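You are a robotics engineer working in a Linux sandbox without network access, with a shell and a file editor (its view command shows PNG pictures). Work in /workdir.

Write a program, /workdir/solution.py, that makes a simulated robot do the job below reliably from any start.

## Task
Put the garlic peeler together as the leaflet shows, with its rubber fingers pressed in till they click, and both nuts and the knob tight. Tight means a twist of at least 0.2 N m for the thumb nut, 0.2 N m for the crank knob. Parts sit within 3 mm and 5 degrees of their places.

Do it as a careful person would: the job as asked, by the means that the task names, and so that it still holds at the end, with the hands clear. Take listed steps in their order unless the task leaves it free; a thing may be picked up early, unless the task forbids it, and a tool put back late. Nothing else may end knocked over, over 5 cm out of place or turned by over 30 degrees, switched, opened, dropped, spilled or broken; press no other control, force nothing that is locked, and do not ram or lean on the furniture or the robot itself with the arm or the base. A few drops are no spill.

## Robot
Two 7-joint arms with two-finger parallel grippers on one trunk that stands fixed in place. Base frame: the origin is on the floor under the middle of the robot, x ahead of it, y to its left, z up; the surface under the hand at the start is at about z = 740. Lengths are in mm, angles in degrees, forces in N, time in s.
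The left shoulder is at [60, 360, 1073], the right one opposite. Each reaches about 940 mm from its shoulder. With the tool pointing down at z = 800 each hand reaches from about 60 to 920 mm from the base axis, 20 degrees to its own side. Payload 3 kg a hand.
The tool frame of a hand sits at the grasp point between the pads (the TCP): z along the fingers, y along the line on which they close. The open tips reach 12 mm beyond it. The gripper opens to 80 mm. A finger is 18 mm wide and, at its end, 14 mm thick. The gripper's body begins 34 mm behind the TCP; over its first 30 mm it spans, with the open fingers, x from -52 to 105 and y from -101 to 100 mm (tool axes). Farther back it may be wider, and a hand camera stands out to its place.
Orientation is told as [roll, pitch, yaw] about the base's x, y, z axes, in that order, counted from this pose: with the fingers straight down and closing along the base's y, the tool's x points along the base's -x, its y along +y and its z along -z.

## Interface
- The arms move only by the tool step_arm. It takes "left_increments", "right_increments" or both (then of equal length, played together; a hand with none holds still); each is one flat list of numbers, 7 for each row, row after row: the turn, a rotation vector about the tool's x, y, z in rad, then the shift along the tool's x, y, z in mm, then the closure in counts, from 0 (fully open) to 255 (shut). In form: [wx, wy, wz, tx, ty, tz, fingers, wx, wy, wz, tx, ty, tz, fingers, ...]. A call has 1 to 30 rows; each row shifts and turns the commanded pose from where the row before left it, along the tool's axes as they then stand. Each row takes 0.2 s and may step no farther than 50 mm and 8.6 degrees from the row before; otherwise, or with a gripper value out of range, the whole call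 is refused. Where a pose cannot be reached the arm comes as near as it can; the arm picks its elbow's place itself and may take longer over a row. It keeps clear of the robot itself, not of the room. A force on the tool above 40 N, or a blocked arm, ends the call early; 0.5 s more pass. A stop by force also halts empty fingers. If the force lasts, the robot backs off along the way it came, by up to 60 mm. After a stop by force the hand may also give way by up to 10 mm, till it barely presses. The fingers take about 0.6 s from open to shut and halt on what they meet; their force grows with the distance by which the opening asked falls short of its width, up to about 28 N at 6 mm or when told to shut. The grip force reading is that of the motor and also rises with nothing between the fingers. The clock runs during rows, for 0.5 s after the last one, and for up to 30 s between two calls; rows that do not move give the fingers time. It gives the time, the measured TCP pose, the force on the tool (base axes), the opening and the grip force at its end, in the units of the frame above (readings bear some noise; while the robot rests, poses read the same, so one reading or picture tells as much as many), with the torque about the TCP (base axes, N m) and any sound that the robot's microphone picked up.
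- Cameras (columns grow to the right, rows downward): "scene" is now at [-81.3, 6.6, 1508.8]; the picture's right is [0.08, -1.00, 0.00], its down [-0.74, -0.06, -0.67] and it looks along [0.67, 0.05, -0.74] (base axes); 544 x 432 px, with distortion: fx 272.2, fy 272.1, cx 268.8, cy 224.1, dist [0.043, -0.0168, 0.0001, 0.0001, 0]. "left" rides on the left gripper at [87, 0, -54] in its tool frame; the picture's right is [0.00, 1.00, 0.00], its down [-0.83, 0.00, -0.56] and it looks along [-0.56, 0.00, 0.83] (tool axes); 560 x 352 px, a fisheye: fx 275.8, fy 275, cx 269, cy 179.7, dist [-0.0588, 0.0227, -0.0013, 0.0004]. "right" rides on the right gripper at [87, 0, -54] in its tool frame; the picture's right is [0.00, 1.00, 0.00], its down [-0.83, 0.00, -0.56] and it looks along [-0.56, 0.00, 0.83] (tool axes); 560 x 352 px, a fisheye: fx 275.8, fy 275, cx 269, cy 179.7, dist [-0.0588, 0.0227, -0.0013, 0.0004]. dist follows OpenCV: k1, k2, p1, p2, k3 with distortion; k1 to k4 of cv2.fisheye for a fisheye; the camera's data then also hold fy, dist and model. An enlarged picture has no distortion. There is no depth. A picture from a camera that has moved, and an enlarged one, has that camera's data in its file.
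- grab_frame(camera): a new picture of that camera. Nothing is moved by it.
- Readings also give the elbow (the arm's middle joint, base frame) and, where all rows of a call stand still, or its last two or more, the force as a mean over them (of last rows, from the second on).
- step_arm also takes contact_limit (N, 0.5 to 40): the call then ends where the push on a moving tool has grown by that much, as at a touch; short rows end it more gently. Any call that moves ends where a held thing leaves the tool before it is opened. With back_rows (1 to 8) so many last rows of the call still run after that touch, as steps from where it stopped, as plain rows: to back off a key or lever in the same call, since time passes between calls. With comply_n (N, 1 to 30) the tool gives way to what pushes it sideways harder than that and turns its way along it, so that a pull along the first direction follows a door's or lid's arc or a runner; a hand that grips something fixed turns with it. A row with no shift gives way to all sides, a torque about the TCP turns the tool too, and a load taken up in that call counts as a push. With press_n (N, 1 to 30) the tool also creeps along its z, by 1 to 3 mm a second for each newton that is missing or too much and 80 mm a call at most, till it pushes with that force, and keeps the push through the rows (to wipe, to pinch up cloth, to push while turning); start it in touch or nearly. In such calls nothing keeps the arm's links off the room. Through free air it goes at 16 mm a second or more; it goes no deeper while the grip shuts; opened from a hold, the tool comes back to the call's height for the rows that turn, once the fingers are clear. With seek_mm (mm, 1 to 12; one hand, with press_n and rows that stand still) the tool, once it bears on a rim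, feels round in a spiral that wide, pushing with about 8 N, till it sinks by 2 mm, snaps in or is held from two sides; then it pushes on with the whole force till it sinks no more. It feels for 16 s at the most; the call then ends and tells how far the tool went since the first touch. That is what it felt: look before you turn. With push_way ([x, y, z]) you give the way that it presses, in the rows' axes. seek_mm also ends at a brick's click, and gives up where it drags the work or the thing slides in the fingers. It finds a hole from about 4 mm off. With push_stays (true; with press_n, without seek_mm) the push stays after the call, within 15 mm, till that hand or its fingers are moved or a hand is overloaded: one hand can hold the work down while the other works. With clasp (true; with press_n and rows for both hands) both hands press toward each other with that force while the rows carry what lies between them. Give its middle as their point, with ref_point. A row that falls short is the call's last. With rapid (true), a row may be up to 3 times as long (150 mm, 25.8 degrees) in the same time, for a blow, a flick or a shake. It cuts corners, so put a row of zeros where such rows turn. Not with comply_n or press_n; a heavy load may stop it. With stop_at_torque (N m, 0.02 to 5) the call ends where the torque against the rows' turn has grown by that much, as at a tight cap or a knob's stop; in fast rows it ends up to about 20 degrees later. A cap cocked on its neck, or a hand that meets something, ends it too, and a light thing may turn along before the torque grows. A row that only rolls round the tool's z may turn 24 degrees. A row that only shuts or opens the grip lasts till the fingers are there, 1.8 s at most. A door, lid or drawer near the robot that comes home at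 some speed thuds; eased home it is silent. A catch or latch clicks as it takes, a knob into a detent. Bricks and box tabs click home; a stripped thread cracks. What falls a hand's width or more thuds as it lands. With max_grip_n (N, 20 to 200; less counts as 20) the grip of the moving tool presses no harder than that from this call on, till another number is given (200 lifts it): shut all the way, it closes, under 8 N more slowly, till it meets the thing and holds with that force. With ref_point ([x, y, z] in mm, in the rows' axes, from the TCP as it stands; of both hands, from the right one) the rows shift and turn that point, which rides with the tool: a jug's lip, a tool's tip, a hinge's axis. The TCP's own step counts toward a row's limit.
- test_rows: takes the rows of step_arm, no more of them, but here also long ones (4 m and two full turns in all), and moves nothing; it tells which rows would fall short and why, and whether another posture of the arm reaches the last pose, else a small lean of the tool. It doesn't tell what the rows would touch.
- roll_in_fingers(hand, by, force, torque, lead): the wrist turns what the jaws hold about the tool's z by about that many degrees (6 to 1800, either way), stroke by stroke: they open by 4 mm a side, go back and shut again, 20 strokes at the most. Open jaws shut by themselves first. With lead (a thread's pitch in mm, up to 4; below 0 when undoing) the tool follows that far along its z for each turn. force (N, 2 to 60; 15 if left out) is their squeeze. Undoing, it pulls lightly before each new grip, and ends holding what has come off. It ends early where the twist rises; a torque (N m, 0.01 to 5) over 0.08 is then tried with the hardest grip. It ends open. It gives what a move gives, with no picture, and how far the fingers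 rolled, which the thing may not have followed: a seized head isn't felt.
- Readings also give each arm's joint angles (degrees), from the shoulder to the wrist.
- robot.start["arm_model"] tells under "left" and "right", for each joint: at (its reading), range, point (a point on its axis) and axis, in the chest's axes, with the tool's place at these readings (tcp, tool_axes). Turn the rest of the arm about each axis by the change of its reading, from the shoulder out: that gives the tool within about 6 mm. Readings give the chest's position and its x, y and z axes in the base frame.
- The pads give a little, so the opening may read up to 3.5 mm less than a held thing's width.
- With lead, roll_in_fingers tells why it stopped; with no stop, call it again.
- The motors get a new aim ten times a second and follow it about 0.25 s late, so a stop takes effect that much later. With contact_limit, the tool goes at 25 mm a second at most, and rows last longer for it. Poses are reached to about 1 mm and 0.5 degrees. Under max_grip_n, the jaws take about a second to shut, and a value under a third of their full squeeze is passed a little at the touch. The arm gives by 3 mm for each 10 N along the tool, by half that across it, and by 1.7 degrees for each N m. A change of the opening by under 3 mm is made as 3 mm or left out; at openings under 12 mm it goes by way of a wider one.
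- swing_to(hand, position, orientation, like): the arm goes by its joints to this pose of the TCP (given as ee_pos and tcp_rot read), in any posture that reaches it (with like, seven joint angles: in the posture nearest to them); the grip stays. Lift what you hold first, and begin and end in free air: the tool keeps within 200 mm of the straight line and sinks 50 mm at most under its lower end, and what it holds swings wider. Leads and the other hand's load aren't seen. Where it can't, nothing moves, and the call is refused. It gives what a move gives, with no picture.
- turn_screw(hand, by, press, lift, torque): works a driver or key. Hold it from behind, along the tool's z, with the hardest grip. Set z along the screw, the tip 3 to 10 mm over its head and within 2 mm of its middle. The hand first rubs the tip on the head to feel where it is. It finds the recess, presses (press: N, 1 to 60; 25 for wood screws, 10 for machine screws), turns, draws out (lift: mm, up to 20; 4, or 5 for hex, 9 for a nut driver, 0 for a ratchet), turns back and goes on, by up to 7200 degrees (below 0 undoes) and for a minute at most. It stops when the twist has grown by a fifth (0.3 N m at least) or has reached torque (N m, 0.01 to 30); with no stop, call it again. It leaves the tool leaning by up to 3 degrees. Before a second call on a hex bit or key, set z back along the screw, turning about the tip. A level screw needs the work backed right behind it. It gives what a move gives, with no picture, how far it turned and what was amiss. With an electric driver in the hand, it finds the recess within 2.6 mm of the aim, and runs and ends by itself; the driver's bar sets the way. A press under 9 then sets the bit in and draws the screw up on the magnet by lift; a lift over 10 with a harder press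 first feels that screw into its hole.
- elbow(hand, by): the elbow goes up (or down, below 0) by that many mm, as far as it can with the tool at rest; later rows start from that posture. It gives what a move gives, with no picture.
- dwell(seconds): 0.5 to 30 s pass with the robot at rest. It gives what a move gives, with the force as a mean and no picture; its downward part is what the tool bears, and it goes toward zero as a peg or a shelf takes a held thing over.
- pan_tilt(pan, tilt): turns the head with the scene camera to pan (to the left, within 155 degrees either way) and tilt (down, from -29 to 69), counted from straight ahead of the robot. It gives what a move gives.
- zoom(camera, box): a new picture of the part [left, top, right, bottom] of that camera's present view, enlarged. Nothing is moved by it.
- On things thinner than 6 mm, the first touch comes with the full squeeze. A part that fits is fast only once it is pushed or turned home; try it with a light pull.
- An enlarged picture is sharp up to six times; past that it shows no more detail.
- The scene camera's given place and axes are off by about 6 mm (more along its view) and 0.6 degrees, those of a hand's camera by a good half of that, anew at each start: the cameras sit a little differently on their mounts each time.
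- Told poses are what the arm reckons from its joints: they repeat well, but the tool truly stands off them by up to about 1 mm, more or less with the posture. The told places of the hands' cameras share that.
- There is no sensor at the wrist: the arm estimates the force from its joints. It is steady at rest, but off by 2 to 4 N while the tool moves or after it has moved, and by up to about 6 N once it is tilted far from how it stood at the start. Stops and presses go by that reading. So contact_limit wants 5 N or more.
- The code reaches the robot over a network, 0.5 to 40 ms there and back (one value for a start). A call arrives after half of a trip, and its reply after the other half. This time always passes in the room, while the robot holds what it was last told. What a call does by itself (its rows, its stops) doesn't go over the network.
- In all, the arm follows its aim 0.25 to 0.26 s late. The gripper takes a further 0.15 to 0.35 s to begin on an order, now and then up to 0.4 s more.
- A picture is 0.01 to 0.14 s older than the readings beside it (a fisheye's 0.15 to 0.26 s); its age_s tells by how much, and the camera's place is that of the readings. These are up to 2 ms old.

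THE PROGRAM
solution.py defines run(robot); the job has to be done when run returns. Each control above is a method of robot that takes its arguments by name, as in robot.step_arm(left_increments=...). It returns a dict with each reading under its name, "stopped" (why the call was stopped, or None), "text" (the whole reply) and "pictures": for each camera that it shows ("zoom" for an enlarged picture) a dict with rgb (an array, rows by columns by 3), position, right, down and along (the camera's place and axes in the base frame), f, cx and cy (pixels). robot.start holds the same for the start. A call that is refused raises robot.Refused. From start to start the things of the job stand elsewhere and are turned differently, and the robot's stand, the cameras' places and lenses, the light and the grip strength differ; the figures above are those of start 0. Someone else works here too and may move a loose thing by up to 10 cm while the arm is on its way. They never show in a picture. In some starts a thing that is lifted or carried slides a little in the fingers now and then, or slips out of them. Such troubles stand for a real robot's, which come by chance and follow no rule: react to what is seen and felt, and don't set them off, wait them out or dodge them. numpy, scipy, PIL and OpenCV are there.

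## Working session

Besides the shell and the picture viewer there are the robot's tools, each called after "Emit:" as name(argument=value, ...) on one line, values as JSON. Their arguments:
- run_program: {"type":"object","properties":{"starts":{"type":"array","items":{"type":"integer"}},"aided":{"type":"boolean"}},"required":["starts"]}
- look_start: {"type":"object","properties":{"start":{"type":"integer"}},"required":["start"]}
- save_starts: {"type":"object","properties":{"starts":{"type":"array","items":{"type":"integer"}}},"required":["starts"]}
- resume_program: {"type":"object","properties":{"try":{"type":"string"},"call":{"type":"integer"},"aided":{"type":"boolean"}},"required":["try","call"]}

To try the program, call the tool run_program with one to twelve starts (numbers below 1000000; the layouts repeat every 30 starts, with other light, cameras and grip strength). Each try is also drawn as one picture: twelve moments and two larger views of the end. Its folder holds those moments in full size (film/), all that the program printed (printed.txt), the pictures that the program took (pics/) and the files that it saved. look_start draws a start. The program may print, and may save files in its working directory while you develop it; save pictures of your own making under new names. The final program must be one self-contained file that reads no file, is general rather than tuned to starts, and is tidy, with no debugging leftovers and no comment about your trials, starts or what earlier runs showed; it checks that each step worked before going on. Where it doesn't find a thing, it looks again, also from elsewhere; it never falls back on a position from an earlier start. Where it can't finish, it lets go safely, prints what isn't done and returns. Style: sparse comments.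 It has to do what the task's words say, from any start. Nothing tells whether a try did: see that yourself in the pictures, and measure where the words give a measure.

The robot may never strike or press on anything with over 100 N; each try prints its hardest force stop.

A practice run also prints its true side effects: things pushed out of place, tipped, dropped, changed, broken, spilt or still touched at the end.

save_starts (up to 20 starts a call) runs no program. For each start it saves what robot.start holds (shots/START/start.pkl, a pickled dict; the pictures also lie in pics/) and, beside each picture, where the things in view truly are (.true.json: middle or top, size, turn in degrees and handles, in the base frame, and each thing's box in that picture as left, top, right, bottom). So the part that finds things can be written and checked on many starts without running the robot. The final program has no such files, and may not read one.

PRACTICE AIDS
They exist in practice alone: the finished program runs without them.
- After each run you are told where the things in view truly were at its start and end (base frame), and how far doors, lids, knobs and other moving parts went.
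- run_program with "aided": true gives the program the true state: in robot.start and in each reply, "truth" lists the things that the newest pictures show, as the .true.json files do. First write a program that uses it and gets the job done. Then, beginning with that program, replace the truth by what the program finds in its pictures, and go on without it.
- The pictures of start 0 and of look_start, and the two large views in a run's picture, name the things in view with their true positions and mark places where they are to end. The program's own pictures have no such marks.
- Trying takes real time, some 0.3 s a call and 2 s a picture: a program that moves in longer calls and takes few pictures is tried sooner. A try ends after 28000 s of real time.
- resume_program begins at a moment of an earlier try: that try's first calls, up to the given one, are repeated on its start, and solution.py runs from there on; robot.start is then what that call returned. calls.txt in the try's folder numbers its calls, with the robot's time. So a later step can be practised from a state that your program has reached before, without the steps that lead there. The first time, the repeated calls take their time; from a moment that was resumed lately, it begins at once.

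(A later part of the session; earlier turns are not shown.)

```bash
cd /workdir; cat src/e_plan.py src/f_job.py
```

```text
# ---------------------------------------------------------------- choosing grips

Grip = namedtuple('Grip', 'tool width cost')
Plan = namedtuple('Plan', 'arm grip pose goal cost')
PLAY = 10.0
AWAY = shift()


def pinches(x, z, width, yaws=(0,), pitches=(0, 15, -12, 30), frame=np.eye(4), cost=0.0):
    rise = {p: 12 * np.cos(np.radians(p)) + 9 * np.sin(np.radians(abs(p))) - 12 for p in pitches}
    return [Grip(frame @ shift(x, 0, z + rise[p]) @ facing(yaw, p), width, cost + abs(p) / 25)
            for yaw in yaws for p in pitches]


def finger_pinches():
    """Across a lying finger or by its ends, also askew."""
    grips = []
    for skew in (0, 15, -15, 30, -30):
        width = 15 / np.cos(np.radians(skew)) + 18 * np.tan(np.radians(abs(skew)))
        for x in {0: (0, 7, -7, 13), 15: (0, 4, -4), 30: (0,)}[abs(skew)]:
            grips += pinches(x, 6.1, width, (skew, skew + 180), (0, 15, -12, 30, 42), LYING,
                             abs(skew) / 12 + abs(x) / 20)
    for skew in (0, 9, -9, 18, -18, 27, -27):
        for aside in (0, 3, -3) if abs(skew) < 20 else (0,):
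            grips += pinches(aside, 6.1, 40, (0, 180), (0, 15, -12, 30), LYING @ turn('z', 90 + skew),
                             0.3 + abs(skew) / 10 + abs(aside) / 5)
    return grips


GRIPS = {
    'pan': [Grip(shift(0, 75.6 * s, 20.5) @ facing(0, 0, -17 * s), 1.5, 0) for s in (1, -1)],
    'rotor': pinches(0, 26, 28, range(0, 60, 10)),
    'finger': pinches(-9, 6.1, 14, pitches=(0,), frame=LYING),
    'shaft': pinches(0, 59, 14, (0, 15, 30, 45), (0, 15, -12)),
    'drum': [Grip(shift(0, 67.1 * s, 71.5) @ facing(0, 44), 4.7, 0) for s in (1, -1)],
    'bar': [grip for x in (0, 20, -20, 40, -40) for grip in pinches(x, 13, 38, cost=abs(x) / 50)],
    'nut': pinches(0, 15.5, 27, pitches=(0,)),
    'bush': pinches(0, 24, 28),
    'crank': pinches(3, 13.7, 25.2, pitches=(0, -12)),
    'knob': pinches(0, 15.5, 27, pitches=(0,)),
}
# further grips that serve only to bring a part to a better place
SHIFTING_GRIPS = {
    'finger': finger_pinches(),
    'nut': pinches(0, 14, 28, (0, 15, 30, 45), (0, 15, -12, 30, 42), cost=0.2),
    'bush': pinches(0, 20, 28, pitches=(42,)),
    'crank': pinches(20, 13.7, 24, (0,), (0, -12)) + pinches(3, 13.7, 25.2, (0, 180), (15, 30))
             + pinches(HANDLE, 40, 22, range(0, 360, 30), cost=1.5),
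    'knob': pinches(0, 15, 28, (0, 15, 30, 45), (0, 15, -12, 30, 42), cost=0.2),
}
# lying parts that are passed to the other hand, and its grip from their top
FROM_THE_TOP = {kind: Grip(shift(z=z) @ turn('x', 180), 14, 0) for kind, z in (('finger', 35), ('shaft', 62))}
SYMMETRY = {'pan': 15, 'rotor': 60, 'finger': 360, 'shaft': 60, 'drum': 15, 'bar': 180, 'nut': 60,
            'bush': 15, 'crank': 360, 'knob': 60}


def tumbled_pinches(thing, pitches, yaws=(0,)):
    """Across a toppled part, with the hand's back toward the part's top."""
    _, point, width = TUMBLES[thing.kind]
    x, y, z = apply(thing.pose, point)
    heading = bearing(thing.pose[:, 2 if lean(thing.pose) < 165 else 0])
    frame = flat(x, y, max(z, thing.bounds[0, 2] + 14.5), heading)
    return pinches(0, 0, width, yaws, pitches, inv(thing.pose) @ frame)


def any_grip(thing):
    if toppled(thing):
        return tumbled_pinches(thing, (0, 15, -12, 30), (0, 180))
    return GRIPS[thing.kind] + SHIFTING_GRIPS.get(thing.kind, [])


def turned(T, step):
    return [T @ turn('z', a) for a in range(0, 360, step)]


def alike(thing, T):
    """The poses in which the thing looks and stands as it does in T."""
    return turned(T, SYMMETRY[thing.kind]) if abs(T[2, 2]) > 0.96 or lean(T) < 45 else [T]


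def suppose(poses, question, *arguments):
    """The answer to a question if things had other poses."""
    actual = {thing: thing.pose for thing in poses}
    for thing, pose in poses.items():
        thing.pose = pose
    answer = question(*arguments)
    for thing, pose in actual.items():
        thing.pose = pose
    return answer


def effort(arm, tool, opening, thing, rise):
    """The cost of coming straight down to a pose, to take the thing or with the thing in hand."""
    gap = 30.0
    for z in (0, 12, 28, 50, 80, 120):
        gap = min(gap, arm.cell.clearance(shift(z=z) @ tool, opening, [thing]))
        if gap < 1:
            return np.inf
    return max(arm.strain(tool), arm.strain(shift(z=rise) @ tool)) + 3 / gap


def easiest(arm, poses, grip, thing, rise=100, bound=np.inf):
    best = (bound, None)
    for strain, T in sorted(((arm.strain(T @ grip.tool), T) for T in poses), key=lambda pair: pair[0]):
        if strain + 0.1 >= best[0]:
            break
        best = min(best, (effort(arm, T @ grip.tool, grip.width + PLAY, thing, rise), T), key=lambda pair: pair[0])
    return best


def choose(arms, thing, goals, grips, rise=100):
    """The best arm and grip for bringing a thing to one of the goals, or just for lifting it."""
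    best = Plan(None, None, None, None, np.inf)
    poses = alike(thing, thing.pose)
    for grip in sorted(grips, key=lambda grip: grip.cost):
        for arm in arms:
            bound = best.cost - grip.cost - 0.1
            if bound < 0.15:
                return best
            pick, pose = easiest(arm, poses, grip, thing, bound=bound)
            if pose is None:
                continue
            place, goal = easiest(arm, goals, grip, thing, rise, bound + 0.1 - pick) if goals else (0.1, pose)
            if goal is not None:
                best = Plan(arm, grip, pose, goal, pick + place + grip.cost)
    return best if best.arm else None


def viewpoint(arm, tool, subject, shape, T):
    """A clear pose, turned like the tool if that can be, from which the camera sees the shape well and steeply."""
    centre, points = apply(T, shape.centre), apply(T, shape.points[::3])
    least = max(135, 2.3 * shape.radius)
    best = (np.inf, None)
    for yaw, extra, slant, aside in product((0, 45, -45, 90, -90, 180), (0, 35, 75, 130), (0, 12, 24),
                                            (0, 20, -20, 32, -32)):
        cost = extra / 250 + slant / 80 + abs(aside) / 120 + np.sqrt(abs(yaw) / 30)
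        if cost >= best[0]:
            continue
        distance = least + extra
        angle = min(np.degrees(np.arctan(shape.radius / distance)) + 6 + slant, 45)
        ray = (turn('x', aside) @ turn('y', -angle))[:3, 2]
        U = turn('z', yaw) @ tool
        U = shift(*(centre - apply(U, arm.eye[:3, 3] + distance * ray))) @ U
        if arm.room(U) > 12:
            cost += arm.strain(U) / 3
            if cost < best[0]:
                view = arm.preview(U, subject)
                cost += 2 * (1 - view.unhidden(points, view.project(points)).mean())
                best = min(best, (cost, U), key=lambda pair: pair[0])
    if best[1] is None:
        raise Trouble(f'there is no place from which to look at the {subject.kind}')
    return best[1]


# ---------------------------------------------------------------- finding, taking and putting down

COUNTS = {'finger': 6, 'nut': 2}
THREADED = ('nut', 'knob')
FOUND = 0.45


class Workbench(Cell):
    def first(self, kind):
        if not self.all(kind):
            raise Trouble(f'the {kind} is not to be seen')
        return self.all(kind)[0]

    def loose(self, kinds=GRIPS):
        return [thing for thing in self.things if thing.kind in kinds and not thing.fitted]

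    def missing(self):
        return [kind for kind in PATCHES for _ in range(COUNTS.get(kind, 1) - len(self.all(kind)))]

    def scene_views(self):
        for arm in self.arms:
            arm.park()
        self.call('pan_tilt', pan=3, tilt=50)
        self.call('dwell', seconds=0.5)
        whole = View(self.robot.grab_frame(camera='scene')['pictures']['scene'], self.scene)
        views = []
        for xs in ((190, 560), (540, 980)):
            for ys in ((-660, -180), (-200, 280), (260, 740)):
                uv = whole.project([(x, y, z) for x in xs for y in ys for z in (TABLE, TABLE + 60)])
                low, high = np.maximum(uv.min(0) - 2, 0), np.minimum(uv.max(0) + 2, whole.rgb.shape[1::-1])
                views.append(View(self.zoom(self.scene, low, high), self.scene))
        return views

    def take_stock(self, views):
        """Renews what is known of the loose things."""
        self.top = Chart(views)
        self.things = [thing for thing in self.things if thing.fitted]
        self.things += filter(None, [self.top.leaflet()])
        self.add_missing(self.top)

    def add_missing(self, chart):
        for thing in self.things:
            chart.account(thing)
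        for kind in self.missing():
            thing = (kind != 'shaft' or kind in self.strayed) and chart.find(kind, self.things)
            if thing:
                self.things.append(thing)
                self.add_belongings(thing, self.strayed)

    def add_belongings(self, thing, but=()):
        thing.riders = [part for part in belongings(thing) if not self.all(part.kind) and part.kind not in but]
        self.things += thing.riders

    def look_around(self):
        """Searches with the hands' cameras for what the head's camera has not found."""
        for arm in self.arms:
            for x, y in ((720, 200), (440, 200), (440, 440), (720, 440)):
                centre = np.array([x, y * arm.sign, TABLE])
                tool = facing(0, -25)
                tool = shift(*(centre - (tool @ arm.eye @ shift(z=340))[:3, 3])) @ tool
                if self.missing() and arm.strain(tool) < 1.5 and arm.room(tool) > 25:
                    arm.travel(tool)
                    self.add_missing(Chart([arm.look(centre[None], 400, None)[0]]))
            arm.park()
        if self.all('block') and not self.all('shaft'):
            self.add_belongings(self.first('block'))

    def survey(self):
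        self.take_stock(self.scene_views())
        self.look_around()

    def get_bearings(self):
        """Finds everything, and the errors in the three cameras' mounts."""
        views = self.scene_views()
        self.take_stock(views)
        marks = sorted([self.first('rotor'), self.first('block')], key=lambda thing: -thing.place[1])
        marks.append(self.first('base'))
        seen = [(self.top.clearest(thing.place), thing.shape, thing.pose) for thing in marks]
        for arm, thing in zip(self.arms, marks):
            self.calibrate_hand(arm, thing)
            if arm.sign * marks[2].place[1] >= 0:
                self.measure(arm, marks[2], facing(0))
            arm.park()
        misfit, _ = calibrate(self.scene, seen, [thing.pose for thing in marks])
        if misfit > 4:
            raise Trouble('the cameras disagree')
        self.take_stock(views)
        self.first('base').move(resting('base', *marks[2].place[:2], bearing(marks[2].pose[:, 0])))
        self.look_around()

    def calibrate_hand(self, arm, thing):
        sightings = []
        azimuth = arm.coordinates(thing.pose @ facing(0))[1]
        for yaw, pitch in ((60, 0), (0, 25), (-30, 0), (-120, 0)):
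            tools = []
            for a, p in product((0, 20, -20), (0, -15, 15, -35)):
                tool = facing(azimuth + (yaw + a) * arm.sign, pitch + p)
                tool = shift(*(thing.place - apply(tool @ arm.eye, (0, 0, 140 + 1.3 * thing.shape.radius)))) @ tool
                if arm.room(tool) > 25:
                    tools.append((arm.strain(tool) + abs(a) / 50 + abs(p) / 40, tool))
            cost, tool = min(tools, key=lambda pair: pair[0], default=(np.inf, None))
            if cost < np.inf:
                arm.travel(tool)
                view, _ = arm.look(apply(thing.pose, thing.shape.points), 14 if sightings else 35, thing)
                T, share = locate(view, thing.shape, thing.pose, 14 if sightings else 35, 6, (9, 9, 9, 1, 1, 3))
                if share < FOUND:
                    raise Lost(thing, 'is not where it was')
                thing.move(resting(thing.kind, *T[:2, 3], bearing(T[:, 0])))
                sightings.append((view, thing.shape, T))
        for _ in range(3 if len(sightings) >= 3 else 0):
            misfit, T = calibrate(arm.camera, sightings)
            if misfit < 0.3:
                return thing.move(T)
            sightings = [(view, shape, locate(view, shape, T, 5, 0, (9, 9, 9, 1, 1, 3))[0])
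                         for view, shape, _ in sightings]
        if len(sightings) < 3 or misfit > 0.8:
            raise Trouble(f'the {arm.side} camera could not be checked')
        thing.move(T)

    def spot(self, arm, thing, span, sweep, shape=None, offset=np.eye(4), earlier=None):
        """Looks at a thing, or at a mark on it, from where the hand is; an earlier view adds the height."""
        shape = shape or thing.shape
        T = thing.pose @ offset
        stray = thing.kind in self.strayed and thing in self.loose()
        doubt = stray and not thing.seen
        view, _ = arm.look(apply(T, shape.points), span + (shape.radius / 2 + 15 if doubt else 4), thing)
        lying = 45 < lean(T) < 165
        twist = 3.0 if shape.period or lying else 0.01
        frame = shift(*apply(T, shape.centre))
        tries = [T, nudge(frame, (0, 0, 0, 0, 0, 180)) @ T] if lying and not thing.seen else [T]
        tries += [T @ SAGGING] if thing.kind == 'crank' and T[2, 3] > TABLE + 100 else []
        U, share = max((locate(view, shape, U, span, sweep * (twist > 1), (6, 6, 1, 0.01, 0.01, twist))
                        for U in tries), key=lambda fit: fit[1])
        if doubt and share < 0.88:
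            U, share = max((U, share + 0.06), self.examine(view, thing), key=lambda fit: fit[1])
        if share < FOUND:
            raise Lost(thing, 'is not where it was')
        if earlier and norm(apply(U, shape.centre)[:2] - frame[:2, 3]) < (6 if stray else 2.5):
            tilt = 2.0 if stray else 0.01
            U, _ = refine([earlier, view], shape, U, frame, (6, 6, 3, tilt, tilt, twist), 3 if stray else 1.5)
        if thing.fitted or thing.kind == 'base':
            U[2, 3] = T[2, 3]
        thing.move(U @ inv(offset))
        thing.seen = True
        return view

    def examine(self, view, thing):
        """Fits a part that may have fallen: whichever way up, on the table or on top of something."""
        shape = thing.shape
        stances, anchor, _ = TUMBLES.get(thing.kind, ([], shape.centre, 0))
        anchor = anchor if thing.kind == 'crank' else shape.centre
        seen_at = apply(thing.pose, anchor)
        ray = self.head - seen_at
        fits = []
        for height in (0, 9, 18, 27):
            for T in stances + [thing.pose if thing.kind not in TUMBLES else np.eye(4)]:
                T = shift(z=height) @ set_down(thing, T)
                point = apply(T, anchor)
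                point = np.append(seen_at[:2] + ray[:2] / ray[2] * (point[2] - seen_at[2]) - point[:2], 0)
                T = shift(*point) @ T
                sweep = min(shape.period / 2, 14 if thing.kind == 'bar' else 180) if abs(T[2, 2]) > 0.96 else 180
                fits.append(locate(view, shape, T, 16, sweep, (6, 6, 4, 3, 3, 3), shift(*apply(T, anchor))))
            if max(share for _, share in fits) > 0.75:
                break
        return max(fits, key=lambda fit: fit[1])

    def measure(self, arm, thing, tool, mark=None, offset=np.eye(4)):
        """Goes and looks, with the hand turned like the tool."""
        shape = SHAPES[mark or thing.kind]
        arm.travel(viewpoint(arm, tool, thing, shape, thing.pose @ offset))
        sweep = 30 if shape.period == 60 or thing.kind == 'finger' else 14
        return self.spot(arm, thing, max(12, shape.radius / 4), sweep, shape, offset)

    def take(self, thing, planner):
        """Lifts a thing as the planner says, once it and its close neighbours have been seen from near by."""
        arm, grip, pose, _, _ = required(planner(self.arms), thing)
        arm.other.park()
        arm.open(grip.width + PLAY, wait=False)
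        hand = apply(pose @ grip.tool, np.vstack(jaws(grip.width + PLAY) + [PALM]))
        for other in self.things:
            if other is not thing and other.shape and not other.seen and other.distance(hand).min() < 6:
                self.measure(arm, other, pose @ grip.tool)
        view = self.measure(arm, thing, pose @ grip.tool)
        plan = planner([arm])
        if not plan:
            return None
        grip, thing.pose = plan.grip, plan.pose
        arm.open(grip.width + PLAY, wait=False)
        rise = max(36, thing.bounds[1, 2] + 25 - (thing.pose @ grip.tool)[2, 3])
        arm.travel(shift(z=rise) @ thing.pose @ grip.tool)
        self.spot(arm, thing, 5, 5, earlier=view)
        self.grasp(arm, thing, grip, rise - 10)
        return plan

    def grasp(self, arm, thing, grip, rise):
        tool = thing.pose @ grip.tool
        arm.glide(shift(z=rise) @ tool)
        arm.trim(shift(z=rise) @ tool)
        reached = arm.slide((0, 0, tool[2, 3] - arm.pose[2, 3]), 5, contact_limit=9)
        if reached or arm.pose[2, 3] - tool[2, 3] < 2.5:
            arm.shut()
        squared = thing.kind == 'finger' and grip.width < 30
        if abs(arm.width - (14 if squared else grip.width)) > 5:
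            arm.shunned.append((tool, 5, 7))
            self.let_go(arm, grip.width + PLAY)
            raise Lost(thing, 'could not be gripped')
        for other in self.things:
            other.riders = [rider for rider in other.riders if rider is not thing]
        for rider in thing.riders:
            rider.fitted = True
        if squared:
            skew = wrap(bearing(arm.pose[:, 1]) + 90 - bearing(thing.pose[:, 2]), 180)
            thing.pose = nudge(shift(*arm.pose[:3, 3]), (0, 0, 0, 0, 0, skew)) @ thing.pose
        arm.load, arm.hold = thing, inv(arm.pose) @ thing.pose
        thing.origin, thing.riders = thing.pose, []
        arm.slide((0, 0, 25), 6, 0)
        arm.slide((0, 0, 15), 10, 3)

    def check_hold(self, arm):
        """Sees how the part sits in the fingers."""
        thing = arm.load
        view, tool = arm.look(apply(arm.pose @ arm.hold, thing.shape.points), 10, thing)
        twist = 3.0 if thing.shape.period or thing.kind == 'finger' else 1.0
        held = tool @ arm.hold
        spins = thing.kind in THREADED or thing.kind == 'shaft' and lean(thing.origin) > 45 and lean(arm.hold) > 150
        T, share = locate(view, thing.shape, held, 3, 30 if spins else 3, (3, 2, 0.3, 1, 2, twist), tool)
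        held = held @ turn('z', bearing((inv(held) @ T)[:, 0])) if spins else held
        for drop in (0, 8, 16, 24):
            if share < 0.55 or not drop and norm(apply(T - held, thing.shape.centre)) > 2.5:
                U, better = locate(view, thing.shape, shift(z=-drop) @ held, 6, 18, (4, 4, 1, 1, 1, 6),
                                   tool @ turn('x', 90))
                if better > share + 0.12:
                    T, share = U, better
        slide = inv(T) @ held
        if share >= FOUND:
            arm.hold = inv(tool) @ T
        if share < FOUND or norm(apply(slide - np.eye(4), inv(arm.hold)[:3, 3])) > 7 or angle_between(T, held) > 12:
            raise Trouble(f'the {thing.kind} has slid in the hand')

    def lower(self, arm, goal, contact):
        """Lowers the load until it is in its place or bears on something."""
        tool = goal @ inv(arm.hold)
        arm.glide(shift(z=contact + 3.5) @ tool, 8)
        arm.trim(shift(z=contact + 3.5) @ tool, arm.hold[:3, 3])
        arm.slide((0, 0, tool[2, 3] - 1.5 - arm.pose[2, 3]), 1.5, contact_limit=9)

    def let_go(self, arm, opening):
        arm.open(opening)
        arm.slide((0, 0, 20), 7, 0)
        arm.slide((0, 0, 25), rest=3)

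    def put_down(self, arm, goal):
        thing = arm.load
        arm.travel(shift(z=40) @ goal @ inv(arm.hold))
        self.lower(arm, goal, 30)
        self.let_go(arm, arm.girth + PLAY)
        thing.pose, thing.seen = shift(z=goal[2, 3] - thing.place[2]) @ thing.pose, False

    def put_anywhere(self, arm, stance):
        """Lets the load go just over a free spot, turned like the stance; it may fall over there."""
        thing = arm.load
        for T in self.free_spots(thing, stance, 45):
            if effort(arm, shift(z=3) @ T @ inv(arm.hold), arm.girth + PLAY, thing, 100) < 2:
                self.put_down(arm, shift(z=3) @ T)
                return self.strayed.add(thing.kind)
        self.put_down(arm, thing.origin)

    def put_back(self, arm):
        """Puts the load down where it came from, or else on a free spot."""
        thing = arm.load
        _, goal = easiest(arm, alike(thing, thing.origin), Grip(inv(arm.hold), arm.girth, 0), thing)
        if goal is not None:
            self.put_down(arm, goal)
        else:
            self.put_anywhere(arm, turn('y', 35) if thing.kind in FROM_THE_TOP else facing(0) @ arm.hold)

    def free_spots(self, thing, stance, step):
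        """Poses on the bare table, the roomiest and handiest first."""
        spots = []
        for yaw in range(0, 360, step):
            T = set_down(thing, turn('z', yaw) @ stance)
            area = apply(T, thing.cloud[::2])
            for x in range(300, 721, 30):
                for y in range(-420, 421, 30):
                    gap = self.gap(area + (x, y, 0), [thing])
                    if gap > 10 and self.top.on_table(ring(thing.radius + 30, TABLE, x, y)):
                        cost = np.hypot(x - 480, y) / 400 + norm(thing.place[:2] - (x, y)) / 800 - gap / 40
                        spots.append((cost + 0.25 * self.luck.random(), shift(x, y) @ T))
        return [T for _, T in sorted(spots, key=lambda spot: spot[0])]

    def set_aside(self, thing, usable):
        """Moves a thing to a free spot at which it is usable."""
        arms = [arm for arm in self.arms if choose([arm], thing, None, any_grip(thing))]
        if not arms:
            return self.make_room(thing)
        stance = thing.pose if toppled(thing) else np.eye(4) if thing.kind != 'finger' else inv(LYING)
        for T in self.free_spots(thing, stance, 45 if len(alike(thing, stance)) < 3 else 360)[:200]:
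            def planner(arms):
                return choose(arms, thing, alike(thing, T), any_grip(thing))

            then = suppose({thing: T}, usable)
            if then and then.cost < (4.5 if toppled(thing) else 2) and planner(arms):
                plan = self.take(thing, planner)
                return plan and self.put_down(plan.arm, plan.goal @ plan.grip.tool @ plan.arm.hold)
        raise Trouble(f'there is no spot for the {thing.kind}')

    def grippable(self, thing):
        return choose(self.arms, thing, None, any_grip(thing))

    def make_room(self, thing):
        """Moves a neighbour that keeps the hands from a thing."""
        neighbours = sorted(self.loose(), key=lambda other: other.distance(thing.place[None])[0])[1:6]
        for other in sorted(neighbours, key=lambda other: other.kind == 'shaft'):
            if suppose({other: AWAY}, self.grippable, thing) and self.grippable(other):
                return self.set_aside(other, lambda: self.grippable(thing) and self.grippable(other))
        raise Trouble(f'the {thing.kind} is out of reach')


def cheapest(things, planner):
    plans = [(planner(thing), thing) for thing in things]
    return min((pair for pair in plans if pair[0]), key=lambda pair: pair[0].cost, default=(None, None))[1]


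def required(plan, thing):
    if not plan:
        raise Trouble(f'the {thing.kind} is out of reach')
    return plan
```

```bash
cd /workdir; cat src/g_steps.py; cat dev/hook.py
```

```text
# ---------------------------------------------------------------- the steps of the leaflet

STEPS = ['pan', 'rotor'] + ['finger'] * 6 + ['shaft', 'drum', 'bar', 'nut', 'nut', 'bush', 'crank', 'knob']
PITCH = 1.5

# What a part is centred by, and its height over the table. Counted from its place: how high it is clear of all,
# where it can first meet something, and how far it has to sink by a light touch. Last, the push that it gets.
Seat = namedtuple('Seat', 'on height clear contact entered push')
SEATS = {
    'pan': Seat('base', 14, 38, 11, 8, 0),
    'rotor': Seat('base', 25, 27, 17, 3, 18),
    'finger': Seat('rotor', 27, 16, 8, 2, 30),
    'shaft': Seat('rotor', 45.5, 45, 14.1, 3, 20),
    'drum': Seat('rotor', 18.5, 124, 18, 8, 0),
    'bar': Seat('base', 92, 50, 24, 3, 12),
    'nut': Seat('base', 102, 24, 14, 11.5, 10),
    'bush': Seat('bar', 92, 50, 28, 3, 28),
    'crank': Seat('shaft', 110, 32, 11, 3, 20),
    'knob': Seat('shaft', 122, 22, 11, 9.5, 10),
}
CRANK_STOP = shift(77, -27.5, 144) @ facing(180, -80)


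class Assembly(Workbench):
    def support(self, kind):
        return next((thing for thing in self.all(SEATS[kind].on) if thing.fitted), self.first('base'))

    def goals(self, kind):
        """The poses that a part of this kind may take next."""
        support = self.support(kind)
        T = flat(*support.place[:2], TABLE + SEATS[kind].height, bearing(support.pose[:, 0]))
        if kind in COUNTS:
            places = [T @ shift(*p) for p in (ROTOR_HOLES if kind == 'finger' else ((POST, 0), (-POST, 0)))]
            taken = [thing.place for thing in self.all(kind) if thing.fitted]
            places = [U for U in places if all(norm(U[:2, 3] - p[:2]) > 15 for p in taken)]
            return turned(max(places, key=lambda U: U[0, 3]), 15)
        return turned(T, {'crank': 60, 'knob': 20}.get(kind, SYMMETRY[kind]))

    def best_goal(self, arm, thing, grip):
        goals = [shift(z=2) @ T for T in self.goals(thing.kind)]
        _, goal = easiest(arm, goals, grip, thing, SEATS[thing.kind].clear + 20)
        return None if goal is None else shift(z=-2) @ goal

    def planner(self, thing, arms):
        """How to take a part: to fit it, to pass it to the other hand, or to tip it up."""
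        kind = thing.kind
        if lean(thing.pose) < 45 and kind != 'finger':
            return choose(arms, thing, self.goals(kind), GRIPS[kind], SEATS[kind].clear + 20)
        if kind not in FROM_THE_TOP:
            return choose(arms, thing, None, tumbled_pinches(thing, (48, 43)))
        givers = [arm for arm in arms if self.best_goal(arm.other, thing, FROM_THE_TOP[kind]) is not None]
        return choose(givers, thing, None, GRIPS[kind] if kind == 'finger' else tumbled_pinches(thing, (0,)))

    def clear_ahead(self, kind):
        """Sets aside what could no longer be gripped once the next part is in its place."""
        goal = self.goals(kind)[0]
        for other in [part for part in self.loose() if norm(part.place - goal[:3, 3]) < 260] * 2:
            fitted = {part: goal for part in self.loose([kind]) if part is not other}
            alone = {part: AWAY for part in self.loose() if part is not other} | fitted
            if fitted and other.kind != 'shaft' and not suppose(alone, self.grippable, other):
                self.set_aside(other, lambda: suppose(fitted, self.planner, other, self.arms))

    def fetch(self, kind):
        """Gets a part of this kind into the hand that will fit it."""
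        parts = self.loose([kind])
        if not parts:
            raise Trouble(f'a {kind} is not to be seen')
        self.clear_ahead(kind)
        for _ in range(8):
            thing = cheapest(parts, lambda part: self.planner(part, self.arms))
            if not thing:
                thing = cheapest(parts, self.grippable) or parts[0]
                self.set_aside(thing, lambda: self.planner(thing, self.arms))
                continue
            plan = self.take(thing, lambda arms: self.planner(thing, arms))
            if plan and lean(thing.pose) < 45:
                return plan.arm
            if plan and kind in FROM_THE_TOP:
                return self.hand_over(plan.arm)
            if plan:
                self.put_anywhere(plan.arm, facing(0, -24) @ plan.arm.hold)
        raise Trouble(f'the {kind} is out of reach')

    def hand_over(self, giver):
        """Passes a part that lay flat to the other hand, which takes it from its top."""
        taker, thing = giver.other, giver.load
        grip = FROM_THE_TOP[thing.kind]
        for z, x in [(z, x) for z in range(830, 980, 30) for x in (470, 430, 510)]:
            offer = shift(x, 0, z) @ facing(-90 * giver.sign, -45)
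            reach = offer @ giver.hold @ grip.tool
            if giver.room(offer) > 15 and min(self.clearance(reach @ shift(*back), 30, [thing])
                                              for back in ((0, 0, 0), (-45, 0, -70))) > 15:
                break
        giver.travel(offer)
        self.check_hold(giver)
        thing.pose = giver.pose @ giver.hold
        taker.open(28, wait=False)
        taker.travel(thing.pose @ grip.tool @ shift(z=-130))
        try:
            self.receive(taker, thing, grip)
        except Trouble:
            taker.open(28)
            taker.withdraw(100)
            taker.park()
            raise
        giver.open(28)
        taker.load = thing
        giver.withdraw(120)
        giver.park()
        return taker

    def receive(self, taker, thing, grip):
        reach, views = thing.pose @ grip.tool, []
        for back in ((-45, 0, -70), (0, 0, -30)):
            taker.glide(reach @ shift(*back), 30)
            views.append(taker.look(apply(thing.pose, thing.shape.points), 8, thing)[0])
            thing.pose, share = locate(views[-1], thing.shape, thing.pose, 4, 0, (3, 3, 1.5, 1, 1, 0.01), reach)
            if share < FOUND:
                raise Trouble(f'the {thing.kind} is not seen by the other hand')
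        thing.pose, _ = refine(views, thing.shape, thing.pose, reach, (3, 3, 3, 2, 2, 0.01), 1.5)
        reach = thing.pose @ grip.tool
        taker.glide(reach @ shift(z=-22))
        taker.trim(reach @ shift(z=-22))
        if not taker.slide(reach[:3, 3] - taker.pose[:3, 3], 4, contact_limit=8):
            raise Trouble('the hands met')
        taker.hold = inv(taker.pose) @ thing.pose
        taker.shut()
        if taker.width < 8:
            raise Trouble(f'the other hand missed the {thing.kind}')

    def sight_seat(self, arm, kind, goal):
        """Measures what the part is to sit on; returns the goal as corrected."""
        support, tool = self.support(kind), goal @ inv(arm.hold)
        relative = inv(support.pose) @ goal
        if kind == 'bar':
            ends = []
            for x in (-POST, POST):
                self.measure(arm, support, tool, 'stud', shift(x))
                ends.append(apply(support.pose, (x, 0, 0)))
            support.move(flat(*np.mean(ends, 0), bearing(ends[1] - ends[0])))
        else:
            marks = {'pan': ('boss',), 'rotor': ('boss',), 'nut': ('stud', shift(relative[0, 3])),
                     'bush': ('bearing',), 'knob': ('stud', shift(z=-28.5))}
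            self.measure(arm, support, tool, *marks.get(kind, ()))
        return support.pose @ relative

    def insert(self, arm):
        """Brings the load down into its place, or onto its thread; returns that place."""
        thing = arm.load
        seat = SEATS[thing.kind]
        for _ in range(3):
            self.check_hold(arm)
            goal = self.best_goal(arm, thing, Grip(inv(arm.hold), arm.girth, 0))
            if goal is None:
                break
            goal = self.sight_seat(arm, thing.kind, goal)
            arm.travel(shift(z=seat.clear) @ goal @ inv(arm.hold))
            self.check_hold(arm)
            if thing.kind in THREADED and (norm(arm.hold[:2, 3]) > 2.5 or lean(arm.hold) < 175):
                break
            arm.glide(shift(z=seat.clear) @ goal @ inv(arm.hold))
            self.snapped = False
            self.lower(arm, goal, seat.contact)
            if seat.push and thing.place[2] - goal[2, 3] > seat.entered:
                arm.seek(seat.push)
            if thing.place[2] - goal[2, 3] < seat.entered and self.press_home(arm):
                return goal
            arm.slide((0, 0, goal[2, 3] + seat.clear - thing.place[2]), 5, 3)
        raise Trouble(f'the {thing.kind} does not go in')

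    def press_home(self, arm):
        """Pushes the load home and tells whether it is; a finger has to click."""
        kind = arm.load.kind
        if kind == 'finger':
            for force in (18, 31):
                if not self.snapped:
                    arm.press(force)
            return self.snapped
        if SEATS[kind].push and kind not in THREADED:
            arm.press(SEATS[kind].push)
        return True

    def crank_stop(self, helper):
        """A pose in which the shut jaws keep the crank from going round, near the line of the posts."""
        base = self.first('base').pose
        base = base @ turn('z', 0 if base[1, 0] * helper.sign > 0 else 180)
        for a in sorted(range(-90, 91, 6), key=abs):
            stop = base @ turn('z', a) @ CRANK_STOP
            way = [stop @ shift(z=-back) for back in (0, 20, 50, 110)]
            if all(self.clearance(T, 0) > 2 and helper.strain(T) < 2 for T in way):
                return stop
        raise Trouble('the crank cannot be held')

    def screw_on(self, arm, goal):
        """Turns the load down and tells whether it got tight; for the knob the other hand holds the crank."""
        helper = arm.other if arm.load.kind == 'knob' else None
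        if not helper:
            return self.turn_down(arm, goal)
        stop = self.crank_stop(helper)
        helper.counts = 255
        helper.travel(stop @ shift(z=-110))
        try:
            helper.slide(stop[:3, 3] - helper.pose[:3, 3], 8, contact_limit=8)
            return self.turn_down(arm, goal)
        finally:
            helper.withdraw(110)
            helper.park()

    def turn_down(self, arm, goal):
        thing, left = arm.load, arm.load.place[2] - goal[2, 3]
        upright = arm.coordinates(goal @ GRIPS[thing.kind][0].tool) * (1, 1, 1, 0, 0, 0) + (0, 0, 0, 0, 0, 40)
        upright = shift(*-goal[:3, 3]) @ arm.from_coordinates(upright)
        for angle in (720, 720, 720, 360, 360, 360):
            arm.open(42, wait=False)
            reply = self.call('roll_in_fingers', hand=arm.side, by=angle, force=25, torque=0.28, lead=PITCH)
            left = max(0, left - PITCH * reply['fingers rolled'] / 360)
            thing.pose = shift(*thing.place[:2], goal[2, 3] + left)
            arm.glide(shift(*thing.place) @ upright)
            if (reply['stopped'] or left < 1) and self.tighten(arm, thing, upright):
                return left < 3
        return False

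    def tighten(self, arm, thing, upright):
        """Twists until, twice running, the torque has risen or the part has stayed behind the slipping jaws."""
        firm, stopped, before = 0, False, np.nan
        for _ in range(7):
            view, _ = arm.look(apply(thing.pose, thing.shape.points), 10, thing)
            T, share = locate(view, thing.shape, thing.pose, 6, 30, (6, 6, 0.5, 0.01, 0.01, 3))
            angle = bearing(T[:, 0]) if share > FOUND else np.nan
            firm = firm + 1 if stopped or abs(wrap(angle - before, 60)) < 11 else 0
            if share > FOUND:
                thing.pose = flat(*T[:2, 3], thing.place[2], angle)
            if firm == 2:
                return True
            arm.trim(shift(*thing.place) @ upright)
            stopped, before = arm.twist(), angle
            arm.glide(shift(*thing.place) @ upright)
        return False

    def fit(self, kind):
        for _ in range(2):
            arm = self.fetch(kind)
            thing = arm.load
            goal = self.insert(arm)
            if kind in THREADED and not self.screw_on(arm, goal):
                print(f'Not done: the {kind} does not get tight')
            self.let_go(arm, arm.girth + PLAY + 2)
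            if kind not in THREADED:
                thing.pose = goal
            if kind in THREADED or kind == 'finger' or self.sits(arm, thing):
                thing.pose = shift(z=goal[2, 3] - thing.place[2]) @ thing.pose
                thing.fitted = self.support(kind).fitted = True
                return self.support(kind).riders.append(thing)
        raise Trouble(f'the {kind} does not sit in its place')

    def sits(self, arm, thing):
        place = thing.place
        self.spot(arm, thing, 9, 6)
        return norm(thing.place - place) < 4.5

    def persist(self, step, *arguments):
        """Does a step; after trouble it frees the hands, looks at the table anew and tries again."""
        for attempt in range(7):
            try:
                if attempt:
                    self.free_hands()
                    self.survey()
                return step(*arguments)
            except (Trouble, self.robot.Refused) as trouble:
                print(f'Trouble: {trouble}')
                if isinstance(trouble, Lost):
                    self.strayed.add(trouble.thing.kind)
        raise Trouble('giving up')

    def free_hands(self):
        for arm in self.arms:
            if arm.load:
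                arm.other.park()
                self.put_back(arm)
        for arm in self.arms:
            arm.park()


def run(robot):
    job = Assembly(robot)
    done = 0
    try:
        job.persist(job.get_bearings)
        for kind in STEPS:
            job.persist(job.fit, kind)
            done += 1
    except Trouble:
        print('Not done:', ', '.join(STEPS[done:]))
    try:
        job.persist(job.free_hands)
    except Trouble:
        print('Not done: clearing the hands')


# ======== DEV HOOKS
import os, pickle, json, time, traceback
from scipy.spatial.transform import Rotation
np.set_printoptions(suppress=True, linewidth=160, precision=2)
class _D: n=0; k=0; t0=time.time(); job=None; truth=None; keys=0; known={}; sv=0
def _desc(T): return '%s yaw %.1f lean %.1f'%(T[:3,3].round(1),bearing(T[:,2] if 60<lean(T)<120 else T[:,0]),lean(T))
def _name(shape): return next((k for k,s in SHAPES.items() if s is shape),'?')
def _truth(tr):
    for t in (tr if isinstance(tr,list) else tr.get('things',[])):
        p=np.array(t.get('centre') or t.get('top') or (0,0,0),float); n=t.get('name'); old=_D.known.setdefault(n,[])
        held=[a.load for a in _D.job.arms if a.load] if _D.job else []
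        if not any(norm(p-q)<3 for q in old) and not any(norm(h.place-p)<70 for h in held):
            if _D.n>12: print('  TRUTH',{k:v for k,v in t.items() if k not in('box','handles','size')})
            old.append(p)
class _Robot:
    def __init__(s,r): s.r=r; s.start=r.start; s.Refused=r.Refused; _D.truth=r.start.get('truth')
    def __getattr__(s,name):
        def f(**a):
            out=getattr(s.r,name)(**a); _D.n+=1
            if out.get('truth'): _truth(out['truth'])
            if name=='roll_in_fingers' and not _D.keys: _D.keys=1; print('  keys',[k for k in out if 'left' not in k and 'right' not in k])
            if name in('zoom','grab_frame'): return out
            h=a.get('hand') or ('left' if 'left_increments' in a else 'right')
            extra=[l for l in out['text'].split('\n') if not l.startswith(('t:','left','right','chest','head pan','stops so far'))]
            opts={k:v for k,v in a.items() if 'increments' not in k}
            if VERBOSE or extra or out['stopped'] or (opts and name!='pan_tilt'):
                if 'stop_at_torque' in a: extra.append('M%s'%out[h+'_moment'])
                e=(np.array(out[h+'_ee_pos'])-_D.job.arms[h=='right'].aim[:3,3]).round(1).tolist() if _D.job else ''
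                print(('  #%d t%.0f %s %s %s p%s e%s F%s w%.1f %s %s'%(_D.n,out['t'],name.replace('step_arm',''),h[0],opts or '',out[h+'_ee_pos'],e,np.round(out[h+'_force']).astype(int).tolist(),out[h+'_grip_width'],np.round(out[h+'_joint angles']).astype(int).tolist() if VERBOSE and len(a.get(h+'_increments',''))>70 and not opts or name in('elbow','swing_to','roll_in_fingers') else '',' | '.join(extra))).replace(', ',' '))
            return out
        return f
def _save(view,shape,T,T0,label):
    im=np.clip(view.rgb*1.3,0,255).astype(np.uint8)
    for u in view.outline(shape,T,200)[1]: cv2.circle(im,(int(u[0]*8),int(u[1]*8)),8,(0,255,255),-1,cv2.LINE_AA,3)
    cv2.putText(im,label,(4,16),0,.55,(255,255,255),2); cv2.putText(im,label,(4,16),0,.55,(0,0,0),1)
    os.makedirs('o',exist_ok=True); cv2.imwrite('o/%03d.jpg'%_D.k,im[...,::-1])
_locate=locate
def locate(view,shape,T,span,sweep,slack,frame=None):
    U,share=_locate(view,shape,T,span,sweep,slack,frame)
    if view.camera.name!='scene':
        _D.k+=1; F=shift(*apply(T,shape.centre)) if frame is None else frame
        d=inv(F)@U@inv(T)@F; who=traceback.extract_stack()[-2].name.strip('<>')
        if who=='genexpr': who='spot'
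        _save(view,shape,U,T,'%d %s %s %s %.2f'%(_D.k,view.camera.name,who,_name(shape),share))
        st=dict(view.__dict__); st.pop('image'); st['camera']=(view.camera.name,view.camera.mount); st['rgb']=cv2.imencode('.png',view.rgb)[1]
        pickle.dump((st,_name(shape),T,span,sweep,slack,frame,U),open('o/%03d.pkl'%_D.k,'wb'))
        print('  [%d] %s %s %s share %.2f d%s r%s -> %s'%(_D.k,view.camera.name[0],who,_name(shape),share,d[:3,3].round(1),Rotation.from_matrix(d[:3,:3]).as_rotvec(degrees=True).round(1),_desc(U)))
    return U,share
_refine=refine
def refine(views,shape,T,frame,slack,reach):
    U,share=_refine(views,shape,T,frame,slack,reach)
    if len(views)>1: print('      both %.2f d%s -> %s'%(share,(inv(frame)@U@inv(T)@frame)[:3,3].round(1),_desc(U)))
    return U,share
_calibrate=calibrate
def calibrate(camera,sightings,known=None):
    r=_calibrate(camera,sightings,known); m=camera.mount
    print('  calib',camera.name,'misfit %.2f'%r[0],m[:3,3],Rotation.from_matrix(m[:3,:3]).as_rotvec(degrees=True),_desc(r[1])); return r
def _dump(job,step):
    th=job.things
    st=dict(step=step,call=_D.n,things=[(t.kind,t.pose.tolist(),t.fitted,[th.index(r) for r in t.riders if r in th]) for t in th],seen=[t.seen for t in th],scene=job.scene.mount.tolist(),
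        arms=[(a.camera.mount.tolist(),a.eye.tolist(),a.counts,a.parked,a.home.tolist()) for a in job.arms],table=cv2.convexHull(cv2.findNonZero(job.top.table)).tolist(),
        start={k:job.robot.start[k] for k in('arm_model','chest position')},lens=[{k:np.array(v).tolist() for k,v in a.lens.items() if k!='rgb'} for a in job.arms])
    json.dump(st,open('state%02d.json'%step,'w'))
def _load(robot,st):
    robot.start=dict(robot.start); robot.start.update(st['start'])
    robot.start['pictures']={s:dict(l,rgb=np.zeros((352,560,3),np.uint8)) for s,l in zip(('left','right'),st['lens'])}; robot.start['pictures']['scene']=dict(position=[-81,7,1509])
    job=Assembly(robot); _D.n=st['call']
    job.things=[Thing(k,np.array(p)) for k,p,f,r in st['things']]
    for t,(k,p,f,r) in zip(job.things,st['things']): t.fitted=f; t.riders=[job.things[i] for i in r]
    for t,v in zip(job.things,st.get('seen',[])): t.seen=v
    job.scene.mount=np.array(st['scene'])
    for a,(m,e,c,p,h) in zip(job.arms,st['arms']): a.camera.mount=np.array(m); a.eyes=[np.array(e)]*20; a.counts=c; a.parked=p; a.home=np.array(h)
    job.top=Chart.__new__(Chart); job.top.table=np.zeros(Chart.SIZE[::-1],np.uint8); cv2.fillConvexPoly(job.top.table,np.array(st['table'],np.int32),1)
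    return job
import builtins
_log=open('log.txt','w')
def print(*a,**k):
    builtins.print(*a,file=_log,flush=True)
    if not str(a[0]).startswith(('  ','things','==')): builtins.print(*a)
def _wrap(cls,name,say):
    f=getattr(cls,name)
    def g(self,*a,**k):
        r=f(self,*a,**k); m=say(self,r,*a)
        if m: print('  >',m)
        return r
    setattr(cls,name,g)
def _left(arm,goal): return 'left %s tilt %.1f F%s'%(((arm.pose@arm.hold)[:3,3]-goal[:3,3]).round(1),lean(arm.pose@arm.hold@inv(goal)),arm.read('force'))
_wrap(Workbench,'lower',lambda s,r,arm,goal,c:'lower '+_left(arm,goal))
_wrap(Assembly,'press_home',lambda s,r,arm:'pressed snap %s z %.1f F%s'%(s.snapped,arm.load.place[2]-TABLE-SEATS[arm.load.kind].height,arm.read('force')))
_wrap(Assembly,'tighten',lambda s,r,*a:'tighten %s'%r)
_wrap(Workbench,'grasp',lambda s,r,arm,th,grip,rise:'grasp %s %s w%.1f/%.1f cost %.1f gap %.1f'%(th.kind,th.origin[:3,3].round(),arm.width,grip.width,grip.cost,s.clearance(th.origin@grip.tool,grip.width+PLAY,[th])))
_wrap(Workbench,'put_down',lambda s,r,arm,goal:'put down at %s'%goal[:3,3].round())
_wrap(Workbench,'look_around',lambda s,r:'things %s missing %s'%([(t.kind,t.place.round().astype(int).tolist()[:2]) for t in s.things if not t.fitted],s.missing()))
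_sv=Workbench.scene_views
def _scene_views(self):
    vs=_sv(self); _D.sv+=1
    pickle.dump(dict(views=[dict(rgb=cv2.imencode('.png',v.rgb)[1],told=v.told,f=v.f,centre=v.centre) for v in vs],mount=self.scene.mount,things=[(t.kind,t.pose,t.fitted) for t in self.things]),open('survey%02d.pkl'%_D.sv,'wb'))
    return vs
Workbench.scene_views=_scene_views
def _traced(f):
    def g(*a):
        try: return f(*a)
        except Exception as e:
            print('  !!',repr(e),' < '.join('%s:%d'%(x.name,x.lineno) for x in traceback.extract_tb(e.__traceback__)[:0:-1])); raise
    return g
def run(robot):
    robot=_Robot(robot)
    try:
        if STATE: job=_D.job=_load(robot,STATE)
        else:
            job=_D.job=Assembly(robot); job.persist(_traced(job.get_bearings))
        for i in range(STATE['step'] if STATE else 0,LAST):
            _dump(job,i); _D.step=i; print('== step',i,STEPS[i],'call',_D.n,'t %.0f'%job.reading['t'],'real %.0f'%(time.time()-_D.t0))
            if i in globals().get('SURVEYS',()): job.scene_views()
            job.persist(_traced(job.fit),STEPS[i])
        _dump(job,LAST); job.free_hands(); print('all done, real %.0f'%(time.time()-_D.t0))
    except Exception:
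        print('step',getattr(_D,'step',-1),traceback.format_exc()[-500:])

_travel=Arm.travel
def _trav(self,goal):
    try: _travel(self,goal)
    except Trouble as e:
        print('  travel failed: goal',self.coordinates(goal).round(),'at',self.coordinates(self.pose).round(),'joints',self.read('joint angles'),'strain %.2f'%self.strain(goal)); raise
Arm.travel=_trav
```

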